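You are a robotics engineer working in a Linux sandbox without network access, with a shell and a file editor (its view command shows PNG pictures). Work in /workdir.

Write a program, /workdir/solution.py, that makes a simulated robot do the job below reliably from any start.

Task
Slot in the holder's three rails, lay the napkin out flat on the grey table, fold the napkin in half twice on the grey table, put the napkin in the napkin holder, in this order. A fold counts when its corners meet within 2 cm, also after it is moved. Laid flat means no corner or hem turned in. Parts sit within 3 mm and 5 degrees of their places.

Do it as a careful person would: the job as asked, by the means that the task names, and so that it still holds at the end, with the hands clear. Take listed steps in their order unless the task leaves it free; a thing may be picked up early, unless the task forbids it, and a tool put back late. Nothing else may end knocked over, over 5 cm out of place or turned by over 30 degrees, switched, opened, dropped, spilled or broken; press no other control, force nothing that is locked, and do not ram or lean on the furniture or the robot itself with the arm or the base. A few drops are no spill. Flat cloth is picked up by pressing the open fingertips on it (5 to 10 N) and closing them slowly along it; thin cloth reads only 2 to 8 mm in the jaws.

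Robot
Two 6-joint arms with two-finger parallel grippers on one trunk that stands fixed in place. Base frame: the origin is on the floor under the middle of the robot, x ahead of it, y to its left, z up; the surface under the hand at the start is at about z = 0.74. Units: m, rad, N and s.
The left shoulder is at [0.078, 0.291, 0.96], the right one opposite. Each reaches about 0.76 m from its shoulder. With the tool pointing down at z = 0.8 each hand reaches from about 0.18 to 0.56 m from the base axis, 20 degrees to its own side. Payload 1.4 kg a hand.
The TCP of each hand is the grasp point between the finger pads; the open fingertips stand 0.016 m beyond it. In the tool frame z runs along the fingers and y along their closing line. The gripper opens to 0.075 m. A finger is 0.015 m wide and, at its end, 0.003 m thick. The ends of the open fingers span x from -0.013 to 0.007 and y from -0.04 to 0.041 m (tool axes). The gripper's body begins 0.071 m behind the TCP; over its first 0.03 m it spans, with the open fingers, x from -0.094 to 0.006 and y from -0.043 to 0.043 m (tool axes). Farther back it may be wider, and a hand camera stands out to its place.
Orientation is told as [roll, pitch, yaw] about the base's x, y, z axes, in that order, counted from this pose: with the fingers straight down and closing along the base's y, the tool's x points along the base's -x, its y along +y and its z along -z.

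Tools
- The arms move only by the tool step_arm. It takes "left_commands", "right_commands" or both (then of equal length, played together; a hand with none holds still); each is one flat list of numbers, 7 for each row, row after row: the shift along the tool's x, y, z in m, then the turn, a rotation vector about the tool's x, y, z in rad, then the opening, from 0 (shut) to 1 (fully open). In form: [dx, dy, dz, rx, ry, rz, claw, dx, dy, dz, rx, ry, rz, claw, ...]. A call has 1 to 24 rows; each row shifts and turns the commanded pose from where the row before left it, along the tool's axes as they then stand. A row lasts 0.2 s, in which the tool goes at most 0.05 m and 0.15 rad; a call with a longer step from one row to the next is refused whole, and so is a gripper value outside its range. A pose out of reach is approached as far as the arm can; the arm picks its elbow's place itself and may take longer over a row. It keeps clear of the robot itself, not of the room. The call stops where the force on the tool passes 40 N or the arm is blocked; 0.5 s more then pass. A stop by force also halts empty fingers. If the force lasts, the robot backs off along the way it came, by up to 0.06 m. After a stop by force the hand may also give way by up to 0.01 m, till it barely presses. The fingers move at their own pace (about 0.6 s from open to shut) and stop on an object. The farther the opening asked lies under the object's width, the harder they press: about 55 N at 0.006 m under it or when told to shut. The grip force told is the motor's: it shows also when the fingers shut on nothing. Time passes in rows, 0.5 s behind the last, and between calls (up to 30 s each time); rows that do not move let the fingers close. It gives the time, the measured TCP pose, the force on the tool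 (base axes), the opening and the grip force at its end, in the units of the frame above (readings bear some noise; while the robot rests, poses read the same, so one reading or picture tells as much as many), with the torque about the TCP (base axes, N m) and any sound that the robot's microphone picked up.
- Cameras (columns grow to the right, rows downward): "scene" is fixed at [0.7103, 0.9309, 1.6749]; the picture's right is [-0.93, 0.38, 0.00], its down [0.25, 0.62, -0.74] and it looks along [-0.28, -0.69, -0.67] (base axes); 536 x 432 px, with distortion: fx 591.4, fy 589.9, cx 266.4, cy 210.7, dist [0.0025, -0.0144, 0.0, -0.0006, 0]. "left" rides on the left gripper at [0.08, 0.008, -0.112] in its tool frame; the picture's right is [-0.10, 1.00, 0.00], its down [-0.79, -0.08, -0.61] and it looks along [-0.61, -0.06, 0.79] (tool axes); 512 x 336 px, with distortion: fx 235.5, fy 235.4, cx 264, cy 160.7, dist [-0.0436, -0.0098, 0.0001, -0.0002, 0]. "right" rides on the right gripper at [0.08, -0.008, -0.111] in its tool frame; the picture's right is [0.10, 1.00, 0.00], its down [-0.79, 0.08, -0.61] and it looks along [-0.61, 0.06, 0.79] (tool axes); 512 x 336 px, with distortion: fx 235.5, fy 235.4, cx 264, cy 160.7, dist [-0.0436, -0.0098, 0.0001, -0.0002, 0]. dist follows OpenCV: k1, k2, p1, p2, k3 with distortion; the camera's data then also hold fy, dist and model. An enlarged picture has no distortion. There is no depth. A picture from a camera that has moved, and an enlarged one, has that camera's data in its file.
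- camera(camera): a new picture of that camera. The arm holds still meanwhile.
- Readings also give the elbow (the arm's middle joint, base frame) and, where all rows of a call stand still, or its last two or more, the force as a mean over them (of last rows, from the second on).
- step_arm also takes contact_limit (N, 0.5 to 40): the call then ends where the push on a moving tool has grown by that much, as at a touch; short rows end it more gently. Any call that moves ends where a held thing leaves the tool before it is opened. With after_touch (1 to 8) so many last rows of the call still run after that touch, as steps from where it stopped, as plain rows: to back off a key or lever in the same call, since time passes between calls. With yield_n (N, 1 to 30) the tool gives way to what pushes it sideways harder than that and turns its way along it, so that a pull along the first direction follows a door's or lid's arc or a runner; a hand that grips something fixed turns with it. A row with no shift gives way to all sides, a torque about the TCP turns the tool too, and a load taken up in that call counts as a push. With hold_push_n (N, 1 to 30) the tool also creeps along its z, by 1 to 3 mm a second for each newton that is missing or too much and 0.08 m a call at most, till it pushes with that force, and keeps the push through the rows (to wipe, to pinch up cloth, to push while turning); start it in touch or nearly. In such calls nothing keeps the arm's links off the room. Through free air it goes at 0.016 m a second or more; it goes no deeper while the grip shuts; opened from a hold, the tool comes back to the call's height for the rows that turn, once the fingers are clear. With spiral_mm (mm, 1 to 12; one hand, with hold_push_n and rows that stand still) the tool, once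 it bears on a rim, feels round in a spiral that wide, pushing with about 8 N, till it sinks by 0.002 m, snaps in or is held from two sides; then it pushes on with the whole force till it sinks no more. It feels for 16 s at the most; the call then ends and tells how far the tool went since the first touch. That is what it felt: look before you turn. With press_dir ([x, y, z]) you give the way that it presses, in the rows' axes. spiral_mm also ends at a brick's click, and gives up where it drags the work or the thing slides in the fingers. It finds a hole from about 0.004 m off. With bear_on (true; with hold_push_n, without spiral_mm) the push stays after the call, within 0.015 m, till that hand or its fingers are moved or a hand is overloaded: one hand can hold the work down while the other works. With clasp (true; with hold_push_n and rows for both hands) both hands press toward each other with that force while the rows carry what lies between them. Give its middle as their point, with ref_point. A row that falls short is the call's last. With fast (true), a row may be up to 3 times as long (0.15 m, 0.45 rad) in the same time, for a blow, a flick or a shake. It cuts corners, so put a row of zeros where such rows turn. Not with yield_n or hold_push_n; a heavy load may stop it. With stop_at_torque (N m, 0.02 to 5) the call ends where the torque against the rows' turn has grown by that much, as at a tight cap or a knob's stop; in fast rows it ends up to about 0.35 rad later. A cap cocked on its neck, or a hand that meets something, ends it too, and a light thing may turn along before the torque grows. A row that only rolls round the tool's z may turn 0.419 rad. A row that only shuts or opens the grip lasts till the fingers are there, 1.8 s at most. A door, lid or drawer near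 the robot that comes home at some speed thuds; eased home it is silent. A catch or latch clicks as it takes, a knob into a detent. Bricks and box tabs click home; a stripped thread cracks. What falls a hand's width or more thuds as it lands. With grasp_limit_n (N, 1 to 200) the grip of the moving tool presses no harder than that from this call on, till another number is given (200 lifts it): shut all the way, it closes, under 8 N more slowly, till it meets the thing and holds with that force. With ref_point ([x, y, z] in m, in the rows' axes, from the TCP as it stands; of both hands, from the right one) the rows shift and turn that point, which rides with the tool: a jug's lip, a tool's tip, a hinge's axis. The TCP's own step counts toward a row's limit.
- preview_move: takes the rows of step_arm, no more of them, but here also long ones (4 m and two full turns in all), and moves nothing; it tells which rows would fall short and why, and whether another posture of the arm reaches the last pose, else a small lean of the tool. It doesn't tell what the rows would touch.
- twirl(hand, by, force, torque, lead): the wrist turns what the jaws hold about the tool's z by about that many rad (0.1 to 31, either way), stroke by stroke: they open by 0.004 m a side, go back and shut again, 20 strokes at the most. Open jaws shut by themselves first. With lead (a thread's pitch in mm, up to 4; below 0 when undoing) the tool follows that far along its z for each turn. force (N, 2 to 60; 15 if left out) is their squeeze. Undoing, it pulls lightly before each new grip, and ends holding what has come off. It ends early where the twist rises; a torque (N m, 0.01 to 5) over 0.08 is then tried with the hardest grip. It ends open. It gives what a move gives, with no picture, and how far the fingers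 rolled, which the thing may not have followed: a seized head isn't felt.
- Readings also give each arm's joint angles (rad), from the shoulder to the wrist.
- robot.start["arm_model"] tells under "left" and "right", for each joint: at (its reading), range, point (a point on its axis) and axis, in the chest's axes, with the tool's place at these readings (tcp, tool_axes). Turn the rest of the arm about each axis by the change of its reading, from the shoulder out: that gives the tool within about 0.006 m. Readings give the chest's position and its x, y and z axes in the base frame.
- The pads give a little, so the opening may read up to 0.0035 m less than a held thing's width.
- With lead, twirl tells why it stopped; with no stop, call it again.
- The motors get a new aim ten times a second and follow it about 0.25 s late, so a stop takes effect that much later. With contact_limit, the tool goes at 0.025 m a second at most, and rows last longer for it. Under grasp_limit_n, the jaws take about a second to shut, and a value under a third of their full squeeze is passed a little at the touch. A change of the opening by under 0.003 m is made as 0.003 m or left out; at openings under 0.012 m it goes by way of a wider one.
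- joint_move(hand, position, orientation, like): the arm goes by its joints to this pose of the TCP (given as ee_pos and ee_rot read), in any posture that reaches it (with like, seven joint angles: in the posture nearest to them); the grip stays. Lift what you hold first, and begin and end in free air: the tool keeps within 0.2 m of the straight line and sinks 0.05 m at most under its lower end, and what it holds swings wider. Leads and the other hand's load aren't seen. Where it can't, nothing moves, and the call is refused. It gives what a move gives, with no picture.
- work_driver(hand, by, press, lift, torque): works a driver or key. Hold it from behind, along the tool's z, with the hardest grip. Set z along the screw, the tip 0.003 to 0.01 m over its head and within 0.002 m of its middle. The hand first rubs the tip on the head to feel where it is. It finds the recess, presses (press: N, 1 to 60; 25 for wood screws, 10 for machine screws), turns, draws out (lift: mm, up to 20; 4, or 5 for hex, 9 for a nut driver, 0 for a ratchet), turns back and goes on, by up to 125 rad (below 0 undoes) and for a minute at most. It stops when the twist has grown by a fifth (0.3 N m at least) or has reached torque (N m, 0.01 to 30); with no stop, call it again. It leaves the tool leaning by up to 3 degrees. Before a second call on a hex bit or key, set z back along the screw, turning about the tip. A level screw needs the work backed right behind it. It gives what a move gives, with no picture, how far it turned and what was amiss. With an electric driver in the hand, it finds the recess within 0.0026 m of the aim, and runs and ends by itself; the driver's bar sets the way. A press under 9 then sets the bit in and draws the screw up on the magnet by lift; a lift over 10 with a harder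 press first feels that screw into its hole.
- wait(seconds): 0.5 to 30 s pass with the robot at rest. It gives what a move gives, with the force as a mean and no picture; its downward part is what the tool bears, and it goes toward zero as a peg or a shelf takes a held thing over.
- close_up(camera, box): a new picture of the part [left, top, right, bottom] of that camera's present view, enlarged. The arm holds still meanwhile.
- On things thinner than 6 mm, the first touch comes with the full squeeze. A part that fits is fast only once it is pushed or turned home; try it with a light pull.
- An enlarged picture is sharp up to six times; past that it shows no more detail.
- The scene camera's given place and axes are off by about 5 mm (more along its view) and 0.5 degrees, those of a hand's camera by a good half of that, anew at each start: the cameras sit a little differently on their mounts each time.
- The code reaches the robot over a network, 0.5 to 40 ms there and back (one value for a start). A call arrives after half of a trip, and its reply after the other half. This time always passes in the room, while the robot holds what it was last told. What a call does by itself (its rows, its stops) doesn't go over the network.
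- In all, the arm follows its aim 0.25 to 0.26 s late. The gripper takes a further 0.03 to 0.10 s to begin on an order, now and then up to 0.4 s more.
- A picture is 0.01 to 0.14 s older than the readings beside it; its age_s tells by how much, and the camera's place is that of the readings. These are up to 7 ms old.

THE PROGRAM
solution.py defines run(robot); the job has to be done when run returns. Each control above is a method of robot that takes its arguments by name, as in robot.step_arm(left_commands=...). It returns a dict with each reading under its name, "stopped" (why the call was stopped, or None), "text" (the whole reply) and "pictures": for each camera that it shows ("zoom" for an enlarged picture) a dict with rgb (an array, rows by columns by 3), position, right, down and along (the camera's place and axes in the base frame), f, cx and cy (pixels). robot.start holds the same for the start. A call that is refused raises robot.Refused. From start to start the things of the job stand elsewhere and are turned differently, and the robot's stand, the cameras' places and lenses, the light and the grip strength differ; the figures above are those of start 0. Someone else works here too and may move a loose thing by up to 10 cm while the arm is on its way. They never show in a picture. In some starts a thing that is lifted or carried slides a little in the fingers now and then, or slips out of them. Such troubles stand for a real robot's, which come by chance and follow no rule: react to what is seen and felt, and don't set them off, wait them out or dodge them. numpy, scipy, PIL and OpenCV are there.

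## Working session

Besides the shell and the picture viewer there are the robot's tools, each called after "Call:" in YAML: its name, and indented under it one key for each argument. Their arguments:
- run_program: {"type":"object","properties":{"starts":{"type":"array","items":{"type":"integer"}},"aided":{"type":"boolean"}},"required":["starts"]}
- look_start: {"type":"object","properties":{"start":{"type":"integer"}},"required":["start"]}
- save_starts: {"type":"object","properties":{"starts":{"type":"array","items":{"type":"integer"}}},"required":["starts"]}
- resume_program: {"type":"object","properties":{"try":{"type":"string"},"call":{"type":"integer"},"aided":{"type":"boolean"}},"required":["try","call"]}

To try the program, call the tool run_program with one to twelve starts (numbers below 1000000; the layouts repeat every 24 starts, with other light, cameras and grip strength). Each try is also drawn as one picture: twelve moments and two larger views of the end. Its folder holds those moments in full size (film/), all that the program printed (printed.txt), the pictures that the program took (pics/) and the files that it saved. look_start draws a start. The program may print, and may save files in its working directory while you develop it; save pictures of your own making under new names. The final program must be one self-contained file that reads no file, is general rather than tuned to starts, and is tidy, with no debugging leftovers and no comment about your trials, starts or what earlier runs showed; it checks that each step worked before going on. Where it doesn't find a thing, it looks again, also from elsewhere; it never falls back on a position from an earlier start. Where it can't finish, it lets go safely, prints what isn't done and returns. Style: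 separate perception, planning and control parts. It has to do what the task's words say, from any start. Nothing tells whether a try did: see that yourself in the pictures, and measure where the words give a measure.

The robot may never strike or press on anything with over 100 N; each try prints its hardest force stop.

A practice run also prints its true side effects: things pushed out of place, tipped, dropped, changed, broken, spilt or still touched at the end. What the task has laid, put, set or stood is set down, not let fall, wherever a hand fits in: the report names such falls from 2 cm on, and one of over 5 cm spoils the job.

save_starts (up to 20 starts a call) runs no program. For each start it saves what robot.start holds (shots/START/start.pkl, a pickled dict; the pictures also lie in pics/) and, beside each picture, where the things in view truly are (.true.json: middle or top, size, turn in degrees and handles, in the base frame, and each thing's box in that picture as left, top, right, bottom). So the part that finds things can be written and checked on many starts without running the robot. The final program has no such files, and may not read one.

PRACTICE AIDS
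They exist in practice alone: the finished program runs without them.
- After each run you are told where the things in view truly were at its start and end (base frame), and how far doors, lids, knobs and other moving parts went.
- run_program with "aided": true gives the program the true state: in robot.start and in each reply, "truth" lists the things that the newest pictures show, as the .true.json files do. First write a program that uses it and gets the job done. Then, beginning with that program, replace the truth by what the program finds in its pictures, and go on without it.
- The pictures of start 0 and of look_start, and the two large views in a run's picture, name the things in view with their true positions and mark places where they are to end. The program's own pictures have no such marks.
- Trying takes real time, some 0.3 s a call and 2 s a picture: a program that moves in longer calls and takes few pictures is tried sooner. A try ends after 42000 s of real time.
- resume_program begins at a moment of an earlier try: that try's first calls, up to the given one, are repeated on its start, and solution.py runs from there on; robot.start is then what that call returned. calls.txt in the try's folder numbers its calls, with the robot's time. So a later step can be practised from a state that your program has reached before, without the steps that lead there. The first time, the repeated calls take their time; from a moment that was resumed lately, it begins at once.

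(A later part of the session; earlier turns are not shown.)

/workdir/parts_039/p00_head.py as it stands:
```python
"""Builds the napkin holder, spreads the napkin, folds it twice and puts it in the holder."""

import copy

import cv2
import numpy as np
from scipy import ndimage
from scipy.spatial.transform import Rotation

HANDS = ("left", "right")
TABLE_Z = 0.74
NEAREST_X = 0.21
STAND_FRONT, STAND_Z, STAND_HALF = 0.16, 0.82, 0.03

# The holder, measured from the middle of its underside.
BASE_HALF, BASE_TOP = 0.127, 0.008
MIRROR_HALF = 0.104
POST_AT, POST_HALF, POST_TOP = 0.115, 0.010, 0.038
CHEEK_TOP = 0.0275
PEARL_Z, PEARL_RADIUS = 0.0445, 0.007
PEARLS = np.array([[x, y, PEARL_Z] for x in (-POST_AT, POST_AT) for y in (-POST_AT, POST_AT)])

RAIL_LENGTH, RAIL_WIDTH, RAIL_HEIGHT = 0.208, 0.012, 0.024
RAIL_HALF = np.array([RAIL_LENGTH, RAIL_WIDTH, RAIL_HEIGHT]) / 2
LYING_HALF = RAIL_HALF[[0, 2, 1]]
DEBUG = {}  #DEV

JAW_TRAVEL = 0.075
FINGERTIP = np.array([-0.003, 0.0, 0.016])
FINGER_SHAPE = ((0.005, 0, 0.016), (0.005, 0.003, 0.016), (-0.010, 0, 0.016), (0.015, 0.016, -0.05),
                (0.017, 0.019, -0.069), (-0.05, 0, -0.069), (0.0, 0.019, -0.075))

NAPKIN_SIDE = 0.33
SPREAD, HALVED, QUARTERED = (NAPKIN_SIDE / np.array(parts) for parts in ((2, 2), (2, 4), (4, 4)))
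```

```bash
cd /workdir && ls && ls runs | tail -30 && ls runs/126_*/ runs/127_*/ | head -80 && wc -l parts/* solution.py
```

```text
an1.py
an10.py
an11.py
an12.py
an13.py
an14.py
an15.py
an16.py
an2.py
an3.py
an4.py
an5.py
an6.py
an7.py
an8.py
an9.py
av.py
big.py
build.py
coll.pkl
crop.py
ds.py
ds1.log
ds1.pkl
ds2.pkl
dv.py
e.py
e1.py
e2.py
e3.py
ed.py
err.pkl
err2.pkl
exp.py
exp_comb.py
exp_full.py
exp_turn.py
expc.py
f1.py
f10.py
f11.py
f2.py
f3.py
f4.py
f5.py
f6.py
f7.py
f8.py
f9.py
f9b.py
fc.py
fl.sh
ft.py
fz.py
g1.py
gr.py
grid.py
gs.py
hm.py
hv.py
lg.sh
lib.py
ly.py
lying.pkl
mock.py
mock2.py
mt.py
none.py
parts
parts_039
parts_043
parts_049
parts_050
parts_061
parts_072
parts_076
parts_078
parts_082
parts_090
parts_094
parts_101
parts_102
parts_104
parts_110
parts_111
parts_113
parts_114
parts_117
parts_118
parts_122
parts_123
parts_126
pics
pin.py
plan.py
pv.py
q1.py
q2.py
q3.py
q4.py
rt.py
runs
rv.py
sheet.py
shots
skew.pkl
solution.py
st.py
start0
sv.py
t1.py
t10.py
t11.py
t12.py
t13.py
t14.py
t15.py
t16.py
t17.py
t18.py
t19.py
t2.py
t20.py
t21.py
t22.py
t23.py
t24.py
t25.py
t26.py
t27.py
t28.py
t29.py
t3.py
t30.py
t31.py
t32.py
t33.py
t4.py
t40.py
t41.py
t42.py
t43.py
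t44.py
t45.py
t46.py
t47.py
t48.py
t49.py
t5.py
t51.py
t52.py
t53.py
t54.py
t6.py
t60.py
t61.py
t62.py
t63.py
t64.py
t65.py
t66.py
t67.py
t68.py
t69.py
t7.py
t70.py
t71.py
t72.py
t73.py
t74.py
t75.py
t76.py
t77.py
t78.py
t79.py
t8.py
t80.py
t81.py
t82.py
t83.py
t84.py
t85.py
t86.py
t87.py
t88.py
t89.py
t9.py
t90.py
tl.sh
ua.py
ub.py
ul.py
uv.py
v.py
view
zc.py
123_start255
123_start257
123_start259
123_start263
124_start222
125_start222
126_start264
126_start265
126_start266
126_start267
126_start268
126_start270
126_start271
126_start272
126_start274
126_start276
126_start278
126_start279
127_start265
127_start266
127_start271
127_start274
127_start276
127_start280
127_start281
127_start283
127_start285
127_start287
127_start295
127_start298
runs/126_start264/:
rec

runs/126_start265/:
rec

runs/126_start266/:
rec

runs/126_start267/:
rec

runs/126_start268/:
rec

runs/126_start270/:
rec

runs/126_start271/:
rec

runs/126_start272/:
rec

runs/126_start274/:
rec

runs/126_start276/:
rec

runs/126_start278/:
rec

runs/126_start279/:
rec

runs/127_start265/:
rec

runs/127_start266/:
rec

runs/127_start271/:
rec

runs/127_start274/:
rec

runs/127_start276/:
rec

runs/127_start280/:
rec

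runs/127_start281/:
rec

runs/127_start283/:
rec

runs/127_start285/:
rec

runs/127_start287/:
rec

runs/127_start295/:
rec

runs/127_start298/:
rec
    18 parts/base0.py
    93 parts/dev.py
    37 parts/p00_head.py
    66 parts/p05_dev.py
    95 parts/p10_geometry.py
   188 parts/p20_view.py
   103 parts/p22_holder.py
    93 parts/p24_calibration.py
   116 parts/p26_rails.py
   114 parts/p30_napkin.py
    90 parts/p32_sheet.py
    71 parts/p34_hems.py
   108 parts/p40_kin.py
   132 parts/p42_poses.py
   307 parts/p44_grips.py
   126 parts/p45_folds.py
   103 parts/p46_slots.py
   246 parts/p60_control.py
   221 parts/p70_job.py
   158 parts/p72_cloth.py
   295 parts/p74_spread.py
   246 parts/p76_rails.py
   351 parts/p78_fold.py
    53 parts/p90_run.py
  3321 solution.py
  6751 total
```

```bash
cd /workdir && cat parts/p00_head.py parts/p90_run.py parts/p78_fold.py
```

```text
"""Builds the napkin holder, spreads the napkin, folds it twice and puts it in the holder."""

import copy
import itertools

import cv2
import numpy as np
from scipy import ndimage, signal
from scipy.spatial.transform import Rotation

HANDS = ("left", "right")
PATIENCE = 5000.0
TABLE_Z, TABLE_BEFORE = 0.74, 0.29
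NEAREST_X = 0.21
STAND_FRONT, STAND_Z, STAND_HALF = 0.16, 0.82, 0.03

# The holder, measured from the middle of its underside.
BASE_HALF, BASE_TOP = 0.127, 0.008
MIRROR_HALF = 0.104
POST_AT, POST_HALF, POST_TOP = 0.115, 0.010, 0.038
CHEEK_TOP = 0.0275
PEARL_Z, PEARL_RADIUS = 0.0445, 0.007
PEARLS = np.array([[x, y, PEARL_Z] for x in (-POST_AT, POST_AT) for y in (-POST_AT, POST_AT)])

RAIL_LENGTH, RAIL_WIDTH, RAIL_HEIGHT = 0.208, 0.012, 0.024
RAIL_HALF = np.array([RAIL_LENGTH, RAIL_WIDTH, RAIL_HEIGHT]) / 2
LYING_HALF = RAIL_HALF[[0, 2, 1]]
DEBUG = {}  #DEV

JAW_TRAVEL = 0.075
FINGERTIP = np.array([-0.003, 0.0, 0.016])
FINGER_SHAPE = ((0.005, 0, 0.016), (0.005, 0.003, 0.016), (-0.010, 0, 0.016), (0.015, 0.016, -0.05),
                (0.017, 0.019, -0.069), (-0.05, 0, -0.069), (0.0, 0.019, -0.075))

NAPKIN_SIDE = 0.33
CORNERS_MEET, CORNERS_NEAR = 0.0185, 0.024
SPREAD, HALVED, QUARTERED = (NAPKIN_SIDE / np.array(parts) for parts in ((2, 2), (2, 4), (4, 4)))


# =============================================================================
# The job: from start to end
# =============================================================================

def stow_napkin(bench):
    """Lays the napkin flat, folds it twice and puts it in the holder. Starts over, while there is time, where a step goes wrong."""
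    spreader, folder, misses = Spreader(bench), Folder(bench), 0
    for _ in range(20):
        try:
            sheet = folder.halve(spreader.lay_flat(folder.open_corners, anew=misses == 2))
            misses = 0 if sheet else misses % 2 + 1
            log('FOLD1', bool(sheet)); sheet and checkpoint(bench, f'half_{DEV["calls"]}')  #DEV
            sheet = sheet and folder.quarter(sheet)
            if not misses: log('FOLD2', bool(sheet)); checkpoint(bench, f'quarter_{DEV["calls"]}', frame=sheet and (sheet.frame.p, sheet.frame.R))  #DEV
            if sheet and folder.put_in_holder(sheet):
                return
            if sheet: log('PUT False')  #DEV
        except (ValueError, IndexError) as trouble:
            import traceback; log('ERROR', traceback.format_exc())  #DEV
            print(f"The napkin could not be made out ({trouble}); starting over with it.")
        folder.hands.put_down()
    raise Halt("the folds did not come out true")


def stand_clear(bench):
    """Lowers what a hand still holds to the table, lets go of it, and takes both hands out of the way."""
    ClothHands(bench).put_down()
    bench.rest(bench.arms)


def run(robot):
    robot = Counted(robot); DEV['limit'] = 2700; DEV['truth'] = robot.start.get('truth')  #DEV
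    bench, undone = Bench(robot), "the rails and the napkin"
    try:
        bench.find_holder()
        fitter = RailFitter(bench)
        fitter.fit_all()
        checkpoint(bench, 'rails')  #DEV
        undone = "folding the napkin and putting it in the holder"
        stow_napkin(bench)
        undone = "the rails"
        if fitter.inspect(needed=1):
            raise Halt("a rail no longer shows in its slot")
        log('DONE')  #DEV
    except KeyboardInterrupt: return log('watchdog')  #DEV
    except (Halt, robot.Refused) as trouble:
        log('HALT', trouble)  #DEV
        print(f"Not done: {undone}, as {trouble}.")
    else:
        print("Done: the rails are slotted in and the folded napkin lies in the holder.")
    stand_clear(bench)


class Folder:
    """Folds the napkin in half twice, and puts it in the holder. Each step gives the sheet that it leaves, or None."""

    RIDGE_OPENING, INSET, ALLOWANCE, MEND_FROM = 0.045, 0.018, 0.002, 0.02

    def __init__(self, bench):
        self.bench, self.rig, self.hands = bench, bench.rig, ClothHands(bench)
        self.crease, self.holds, self.open_corners = None, {}, []
        self.tilts = {self.rig.left: 0.002, self.rig.right: -0.02}

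    def find_corner(self, arm, sheet, corner, hover, z=TABLE_Z + 0.001):
        """The frame of one of the sheet's corners, as the camera sees it from close by. None if it is not there."""
        self.bench.travel({arm: hover}, JAW_TRAVEL)
        DEV['tag'] = 'corner'  #DEV
        points = sheet.outline_in(Sight(self.rig.look(arm.name), z))
        points = points[np.linalg.norm(points - sheet.at(*corner), axis=1) < 0.1]
        seen = sheet.fitted(points, 1e-4) if len(points) > 70 else None
        if seen: log('  corner', arm.name, corner, len(points), ((seen.at(*corner) - sheet.at(*corner)) @ sheet.frame.R * 1000).round(1), round(seen.frame.yaw - sheet.frame.yaw, 3))  #DEV
        if seen is None or np.linalg.norm((points - seen.at(*corner))[:, :2], axis=1).min() > 0.015:
            return None
        return Pose(seen.at(*corner), seen.frame.R)

    def slide_to(self, sheet, place, then=None):
        """Slides the quarter to a place, and then on by a shift, in one stroke. Tells whether a hand could."""
        spots = [sheet.at(-0.25, 0.25), sheet.frame.p] + [sheet.at(u, v) for u in (-0.4, 0.4) for v in (-0.4, 0.4)]
        motion, edge = place @ sheet.frame.inverse(), self.bench.holder.p[0] - TABLE_BEFORE
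        return self.hands.slide([spot for spot in spots if (motion @ spot)[0] > edge + 0.06], motion, then)

    def comb_corner(self, sheet):
        """Slides the quarter's open corner out over the table's edge and back, which opens it where it is tucked under."""
        sheet = self.bench.see_sheet(sheet.frame, QUARTERED)
        if sheet is None or sheet.half.max() > 1.25 * QUARTERED[0]:
            return None
        yaw = sheet.frame.yaw + np.clip(wrap(-2.0 - sheet.frame.yaw), -1.6, 1.6)
        out, back = flat_pose(self.bench.holder.p + [0.052 - TABLE_BEFORE, -0.33, 0.0], yaw), 0.15 * direction(-0.15)
        return Sheet(out.shifted(back), QUARTERED) if self.slide_to(sheet, out, back) else sheet

    def bring_to(self, sheet, place):
        """Slides the quarter to a place. Where that rolls its last crease under, it draws it back a little.

        The cloth may turn less than the hand, and its four sides look alike: it is taken to have turned by about two thirds."""
        expected, unrolled = sheet.frame, False
        for _ in range(8):
            sheet = self.bench.see_sheet(expected, QUARTERED)
            if sheet is None or sheet.half.max() > 1.25 * QUARTERED[0]:
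                return None
            self.open_corners, turn = [sheet.at(1, -1)], wrap(place.yaw - sheet.frame.yaw)
            if sheet.half[0] < QUARTERED[0] - 0.009 and not unrolled:
                step, place, unrolled = sheet.frame @ Pose(0.06 * AHEAD), place @ Pose(0.02 * AHEAD), True
            elif norm(sheet.frame.p - place.p) > 0.035 or abs(turn) > 0.15:
                step = flat_pose(place.p, sheet.frame.yaw + np.clip(1.2 * turn, -1.3, 1.3))
            else:
                return Sheet(sheet.frame, QUARTERED)
            if not self.slide_to(sheet, step):
                return None
            expected = Pose(step.p, sheet.frame.toward(step, 0.65).R)
        return None

    def find_middle(self, arm, sheet, pose):
        """Where the middle line ends on this arm's side: it looks at both corners, with the hand standing as in pose.

        The sheet's x runs across the middle line; the arm is surer of the near corner. Gives None if it sees neither."""
        side = np.sign((sheet.frame.inverse() @ pose.p)[1])
        seen = self.bench.look_over(arm, sheet, tool_yaw(pose), TABLE_Z + 0.002)
        if seen is None:
            return None
        for run in (0.13, 0.1, 0.07, 0.04, 0.0):
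            raised = carry_pose(pose @ FINGERTIP + (0.1 - 0.3 * run) * UP, tool_yaw(pose), np.clip(pose.R[:, 2] @ direction(tool_yaw(pose)), -0.3, 0.3))
            hovers = {end: arm.chain.solve(raised.shifted(end * run * sheet.frame.R[:, 0]))[0] for end in (-1, 1)}
            if all(arm.chain.off_stand(q) > 0.035 for q in hovers.values()):
                break
        corners = {end: self.find_corner(arm, seen, (end, side), arm.chain.forward(q)) for end, q in hovers.items()}
        found = {end: corner.p - end * HALF_SIDE * seen.frame.R[:, 0] for end, corner in corners.items() if corner is not None}
        return np.average(list(found.values()), axis=0, weights=[3 - end for end in found]) if found else None

    def lay(self, crease):
        """Lifts the pinched line and draws it down to its place. The right hand lets go of it. Tells whether the left one keeps it."""
        rig, right = self.rig, self.rig.right
        paths = [crease.path(arm) for arm in self.bench.arms]
        for speed, *parts in zip((0.02, 0.015), *paths):
            rig.move(*[dict(zip(self.bench.arms, map(Way, poses))) for poses in zip(*parts)], speed=speed)
            if len(self.hands.holding()) < 2:
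                return False
        rig.settle(self.bench.arms, 0.003)
        zoom(rig, 'z-laid', crease.end @ [0.08, 0, 0]); log('  widths', [a.width for a in self.bench.arms])  #DEV
        rig.move({right: Way(opening=0.018)}, *[{right: Way(crease.station(right, *where))} for where in
                                                ((-0.007, 0.012), (-0.025, 0.02, 0.2), (-0.02, 0.08, 0.1))], speed=0.012)
        return bool(self.hands.holding())

    def ridge_pose(self, arm, sheet):
        """The pinch at this arm's end of the middle line, or None. It allows for the hand's giving way as it presses."""
        bench, inset = self.bench, -self.INSET * arm.side * sheet.frame.R[:, 1]
        outside = pinch_pose(arm, sheet.at(0, arm.side) + inset, heading(inset), 0.0, bench.holder)[0]
        bench.rest([] if self.hands.holding() else [self.rig.other(arm)])
        middle = None if outside is None else self.find_middle(arm, sheet, outside)
        if middle is None:
            return None
        return pinch_pose(arm, middle + inset + self.ALLOWANCE * sheet.frame.R[:, 0], sheet.frame.yaw - np.pi / 2, 0.0, bench.holder, 0.25 - 0.05 * arm.side)[0]

    def pinch_ridge(self, sheet):
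        """Pinches up both ends of the middle line. Tells whether both hands hold it in a single pleat."""
        for _ in range(3):
            poses = {arm: self.ridge_pose(arm, sheet) for arm in self.bench.arms if arm not in self.hands.holding()}
            log('FOLD', {a.name: p and (p @ FINGERTIP).round(3).tolist() + [round(tool_yaw(p), 2), round(float(np.arccos(-p.R[2, 2])), 2), round(self.tilts[a], 3)] for a, p in poses.items()})  #DEV
            if None in poses.values():
                break
            self.bench.travel({arm: hovering(pose) for arm, pose in poses.items()}, self.RIDGE_OPENING)
            for arm in self.hands.pinch({arm: tilted(pose, self.tilts[arm]) for arm, pose in poses.items()}, self.RIDGE_OPENING, within=0.0025):
                self.tilts[arm] += np.clip(4 * self.hands.drifts.get(arm, 0.0), -0.015, 0.015)
            for arm in [arm for arm in self.hands.holding() if arm.width > 0.004]:
                self.hands.unpinch([arm], self.RIDGE_OPENING)
            if len(self.hands.holding()) == 2:
                return True
        for arm in self.hands.holding():
            self.hands.unpinch([arm], self.RIDGE_OPENING)
        return False

    def halve(self, sheet):
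        """Pinches up the middle line, lifts that, and lays both halves down behind it."""
        self.open_corners = []
        if not self.pinch_ridge(sheet):
            return None
        zoom(self.rig, 'z-pinched', sheet.frame.p)  #DEV
        place = half_place(self.bench.holder)
        self.crease = CreasePoses(*self.bench.arms, place)
        return Sheet(place, HALVED) if self.lay(self.crease) else None

    def hand_over(self, sheet, crease):
        """The left hand lays its end of the crease on a finger of the right one, which runs up to that end and takes it.

        Gives the frame of the sheet's near open corner as each arm has it, or None."""
        rig, (left, right) = self.rig, self.bench.arms
        own = Pose(sheet.at(-1, 1), sheet.frame.R)

        def under(x, back=0.0, z=0.008, opening=0.04):
            return own @ HemPoses.holding([x, HemPoses.HOLD[1] - back, z], 0.0, opening).turned(3 * (x - 0.035) * UP, [x, HemPoses.HOLD[1], z])

        rig.go(left, crease.station(left, 0.002, 0.035, -0.4), speed=0.012, settle=0.004)
        self.bench.travel({right: under(0.085, 0.06, 0.05)}, 0.04)
        DEV['tag'] = 'before'; rig.look('right'); hem_shot(rig, {left: own}, 'before')  #DEV
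        rig.go(right, under(0.08, 0.04), speed=0.02, settle=0.003)
        rig.go(right, under(0.08), speed=0.012, free=False)
        rig.move({left: Way(crease.station(left, 0.0, 0.028, -0.3))}, {left: Way(opening=0.018)},
                 *[{left: Way(crease.station(left, *where, -0.4).shifted(-out * own.R[:, 0]))} for out, *where in
                   ((0.0, -0.004, 0.028), (0.0, -0.018, 0.034), (0.03, -0.015, 0.08), (0.03, 0.06, 0.09))], speed=0.012, free=False)
        rig.go(right, under(HemPoses.HOLD[0]), speed=0.012, free=False, settle=0.004)
        DEV['tag'] = 'trace'  #DEV
        end = outer_corner(rig.look("right"), own @ Pose(-HALF_SIDE * LEFT), -1, 0.018, 0.06)
        end = -0.012 if end is None else np.clip(end[0], -0.03, 0.01)
        log('  depth right', end)  #DEV
        x = HemPoses.HOLD[0] + min(end, 0.0)
        rig.move({right: Way(under(x))}, {right: Way(under(x, opening=0.0), 0.0)}, {right: Way()}, speed=0.009, free=False)
        self.holds[right] = np.array([x - end, 0.03, 0.0])
        corner = self.find_corner(left, sheet, (-1, 1), own @ carry_pose([0.02, -0.03, 0.08], -0.9), TABLE_Z + 0.002)
        if corner is None or not self.hands.holding():
            return None
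        return {left: self.feel_table(Pose(at_height(corner.p, TABLE_Z), own.R)), right: own @ Pose(end * AHEAD)}

    def feel_table(self, frame):
        """This frame of the open corner, at the height at which the left hand's lower finger meets the table before it."""
        arm = self.rig.left
        high, low, down = (frame @ HemPoses.tracing([-0.03, -0.05, z], 0.25) for z in (0.06, 0.015, 0.0))
        self.rig.move({arm: Way(high, JAW_TRAVEL)}, {arm: Way(low)}, speed=0.02, settle=0.003)
        self.hands.touch_down({arm: down})
        height = (arm.pose @ down.inverse() @ frame @ [-0.03, -0.05, 0.0])[2] - TABLE_Z
        log('  FELT', round(height * 1000, 1))  #DEV
        self.rig.go(arm, low, speed=0.02)
        return frame.shifted(np.clip(height, -0.01, 0.012) * UP)

    def take_hem(self, frames, aside=0.009):
        """Lifts the end of the crease, and takes the hem's corner with the left hand. Tells whether both hands hold both layers.

        The left finger goes under the hem no farther aside than this from the right hand."""
        rig, (left, right), grip = self.rig, self.bench.arms, HemPoses.GRIP
        entry = min(-0.122, (frames[left].inverse() @ frames[right] @ HemPoses.HOLD)[1] + aside)

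        def tracing(tip, roll=0.0, opening=JAW_TRAVEL):
            return {left: Way(frames[left] @ HemPoses.tracing(tip, roll, opening), opening)}

        def lifting(height, raised):
            return {right: Way(frames[right] @ HemPoses.holding([self.holds[right][0], HemPoses.HOLD[1] + 0.004, height], raised))}

        rig.move(tracing([-0.025, -0.05, 0.06], 0.3) | lifting(0.05, 1.0), tracing([-0.022, entry + 0.004, 0.03], 0.4),
                 tracing([-0.02, entry, 0.014], 0.4), speed=0.02, settle=0.003)
        hem_shot(rig, frames, 'ready'); rig.look('left')  #DEV
        rig.move(tracing([0.03, entry, 0.012], 0.35), tracing([0.032, -0.085, 0.013], 0.2), tracing(grip) | lifting(0.03, 0.6), speed=0.012, free=False)
        hem_shot(rig, frames, 'at')  #DEV
        seen = outer_corner(rig.look("left"), frames[left], 1, 0.022, 0.03)
        log('  held', None if seen is None else (seen[:2] * 1000).round())  #DEV
        self.holds[left] = at_height(grip if seen is None else grip - 0.4 * (seen + seen[1] * AHEAD), 0.0)
        rig.move(tracing(grip + 0.003 * UP, 0.0, 0.0), {left: Way()}, speed=0.009, free=False)
        hem_shot(rig, frames, 'aside')  #DEV
        return len(self.hands.holding()) == 2 and left.width > right.width - 0.00015

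    def follow(self, turn, stations, speed):
        """Takes the held hem through these stations. Tells whether both hands keep it."""
        self.rig.move(*[{arm: Way(turn.pose(arm, *station)) for arm in self.bench.arms} for station in stations], speed=speed, free=False)
        hem_shot(self.rig, turn.corners, f'at{stations[-1][1]}')  #DEV
        return len(self.hands.holding()) == 2

    def hang(self, turn):
        """Lifts the sheet by the held hem, and levels that till the sheet hangs straight. Tells whether both hands keep it."""
        right, stations = self.rig.right, HemTurn.RISE
        for _ in range(4):
            if not self.follow(turn, stations, 0.02):
                return False
            self.rig.settle(self.bench.arms, 0.003)
            low = outer_corner(self.rig.look("right"), turn.corners[right] @ Pose(-0.09 * AHEAD), -1, 0.03, 0.1)
            log('  hang', low, turn.slope)  #DEV
            if low is None or abs(low[1]) < 0.012:
                break
            turn.slope, stations = turn.slope - 0.55 * low[1], stations[-1:]
        return True

    def turn_hem(self, turn):
        """Hangs the sheet up, lays its free half down, and brings the held half back over that. Tells whether both hands keep it.

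        Each hand aims at the corner that it sees under its own."""
        if not self.hang(turn):
            return False
        for speed, stations, reach in HemTurn.DOWN:
            if not self.follow(turn, stations, speed):
                return False
            turn.aim({arm: outer_corner(self.rig.look(arm.name), turn.corners[arm], arm.side, 0.002, reach, slants)
                      for arm, slants in zip(self.bench.arms, ((0.35, 2.8), (0.8,)))})
        return True

    def release(self, turn, arm):
        """Opens a hand on the landed hem, and draws it out sideways."""
        self.rig.go(arm, turn.leaving(arm, 0.0, JAW_TRAVEL), JAW_TRAVEL, speed=0.009, free=False)
        self.rig.go(arm, turn.leaving(arm, 0.06, 0.04), 0.04, speed=0.012, free=False)
        self.hands.withdraw([arm])

    def see_corners(self, frame):
        """Where in this frame, at the quarter's open corner, the layers' corners lie, the top one first. None if they don't show."""
        arm = self.rig.left
        self.bench.travel({arm: view_pose(arm, frame @ [0.033, -0.033, 0.0], -1.0, 0.3, 0.3) or arm.goal}, JAW_TRAVEL)
        DEV['tag'] = 'w-mend'  #DEV
        view = self.rig.look(arm.name)
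        outer = outer_corner(view, frame, 1, 0.003, 0.06)
        if outer is None:
            return None
        corner = flat_pose(outer, 0.75 * np.pi)
        DEV['tag'] = 's-mend'  #DEV
        corners = layer_corners(self.rig.zoom(frame @ corner @ [-0.014, 0.0, 0.0], 0.05, arm.name, view), frame @ corner)
        return None if corners is None else corner @ corners

    def land(self, turn):
        """Lays the held hem on the lower one. The left hand lets go of it, and gives the layers' corners as it then sees them."""
        left = self.rig.left
        self.follow(turn, [HemTurn.LANDED], 0.012)
        self.rig.settle(self.bench.arms, 0.003)
        hem_shot(self.rig, turn.corners, 'land')  #DEV
        self.release(turn, left)
        hem_shot(self.rig, turn.corners, 'left')  #DEV
        self.open_corners = [turn.corners[left].p]
        corners = self.see_corners(turn.corners[left])
        if corners is not None: log('MEND', round(widest_gap(corners) * 1000), (top_shift(corners)[:2] * 1000).round(), (corners[:, :2] * 1000).round().tolist())  #DEV
        return corners

    def quarter(self, sheet):
        """Brings the near end of the halved napkin onto the far one. The quarter's x points from its last crease to its hems.

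        The right hand keeps hold while the left one looks at the corners. Where the top one is off, that takes it again and shifts it."""
        frames = self.hand_over(sheet, self.crease)
        self.open_corners = [sheet.at(-1, 1), sheet.at(1, 1)]
        if frames is None or not any(self.take_hem(frames, aside) for aside in (0.009, 0.0)):
            return None
        turn = HemTurn(frames, self.holds)
        if not self.turn_hem(turn):
            return None
        corners, before = self.land(turn), 0.05
        while corners is not None and self.MEND_FROM < widest_gap(corners) < before - 0.004 and norm(top_shift(corners)) > 0.007:
            if not self.take_hem(turn.frames):
                return None
            turn.shift(top_shift(corners))
            corners, before = self.land(turn), widest_gap(corners)
        self.release(turn, self.rig.right)
        self.bench.rest([self.rig.right])
        return self.comb_corner(Sheet(turn.place, QUARTERED)) if corners is None or widest_gap(corners) < CORNERS_NEAR else None

    def scoop(self, crease):
        """Takes a crease, whose x points into the cloth, by its faces with the left hand. Tells whether that holds it.

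        One finger rests on the table like a dustpan, and the right hand slides the napkin up it. That rolls the crease over,
        so the finger runs along under it before the jaws shut."""
        rig, (left, right), inward, press = self.rig, self.bench.arms, crease.R[:, 0], -6.0 * UP

        def pan(y, z, opening=0.04, x=-0.011):
            return crease @ scoop_pose([x, y, z], 0.0, np.pi, opening)

        end = pinch_pose(right, crease @ [0.04, 0.02, 0.0], crease.yaw + np.pi, 1.1, self.bench.holder, 0.4)[0]
        if end is None:
            return False
        begin = end.shifted(0.04 * inward)
        self.bench.travel({left: pan(0.04, 0.07, x=-0.025), right: hovering(begin)}, 0.04)
        rig.move({left: Way(pan(0.04, 0.012)), right: Way(begin.shifted(0.015 * UP), 0.06)}, speed=0.025, settle=0.003)
        self.hands.rock(self.hands.touch_down({right: begin}))
        rig.go(left, pan(0.04, -0.004), push=-4.0 * UP, speed=0.006, free=False)
        rig.go(right, right.goal.shifted(-0.05 * inward), push=press, speed=0.008, free=False)
        rig.move({left: Way(pan(0.04, 0.01)), right: Way(right.pose, push=press)}, {left: Way(pan(-0.025, 0.01))}, speed=0.009, free=False)
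        DEV['tag'] = 'under'; rig.look("left"); hem_shot(rig, {left: crease}, 'under')  #DEV
        rig.move({left: Way(pan(0.0, 0.01))}, {left: Way(pan(0.0, 0.012, 0.0), 0.0)}, {left: Way()}, speed=0.009, free=False)
        log('  scooped', left.width)  #DEV
        self.hands.withdraw([right] if self.hands.holding() else [left, right])
        return bool(self.hands.holding())

    def tow_in(self, arm):
        """Draws the held crease over the right rail, and lays it down before the left one."""
        inside = self.bench.holder @ flat_pose([0.0, 0.0, BASE_TOP], -np.pi / 2)

        def station(x, z, lean, opening=0.0):
            return {arm: Way(inside @ scoop_pose([x, -0.009, z], 0.0, np.pi, opening, lean), opening)}

        self.rig.move(station(0.2, 0.066, 0.85), speed=0.015); zoom(self.rig, 'z-tow', inside @ [.25, 0, 0])  #DEV
        self.rig.move(station(0.2, 0.066, 0.85), station(0.11, 0.066, 0.7), station(0.05, 0.06, 0.6), station(-0.04, 0.028, 0.6),
                      station(-0.052, 0.014, 0.55), speed=0.015, settle=0.003)
        zoom(self.rig, 'z-laid', inside.p)  #DEV
        self.rig.move(station(-0.068, 0.014, 0.3, 0.03), station(-0.085, 0.028, 0.1, 0.04), station(-0.085, 0.08, 0.1, 0.04), speed=0.012, free=False)

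    def check_inside(self, arm):
        """The quarter, if it lies neatly between the rails; else None."""
        self.bench.look_at_holder(arm)
        inside = self.bench.holder @ flat_pose([0.0, 0.0, BASE_TOP], -np.pi / 2)
        zoom(self.rig, 'z-inside', inside.p, .15)  #DEV
        sheet = self.bench.check_quarter(arm, inside, (0.3, 0.0), CORNERS_MEET)
        if sheet is None or np.abs(inside.inverse() @ sheet.frame.p)[:2].max() > 0.035 or self.bench.hides_corner(arm, sheet):
            log('STEP', DEBUG.pop('step', None))  #DEV
            return None
        log('STEP', DEBUG.pop('step', None))  #DEV
        return sheet

    def put_in_holder(self, sheet):
        """Turns the quarter's last crease to the holder and, if its corners meet, scoops it up and draws it in."""
        bench, (left, right) = self.bench, self.bench.arms
        for _ in range(4):
            bench.look_at_holder(left)
            beside = flat_pose(bench.holder @ [-0.015, -0.35, 0.0], bench.holder.yaw - 1.5)
            sheet = self.bring_to(sheet, beside)
            sheet = sheet and bench.check_quarter(right, sheet.frame, (0.8, 0.3), CORNERS_MEET)
            if sheet is None:
                return None
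            if 'noput' in DEV: return sheet  #DEV
            bench.rest([right])
            seen = bench.look_over(left, Sheet(sheet.frame, QUARTERED), -0.7, TABLE_Z + 0.008)
            if seen is not None and self.scoop(flat_pose(seen.at(-1, 0), seen.frame.yaw)):
                self.tow_in(left)
                return self.check_inside(left)
        return None
```

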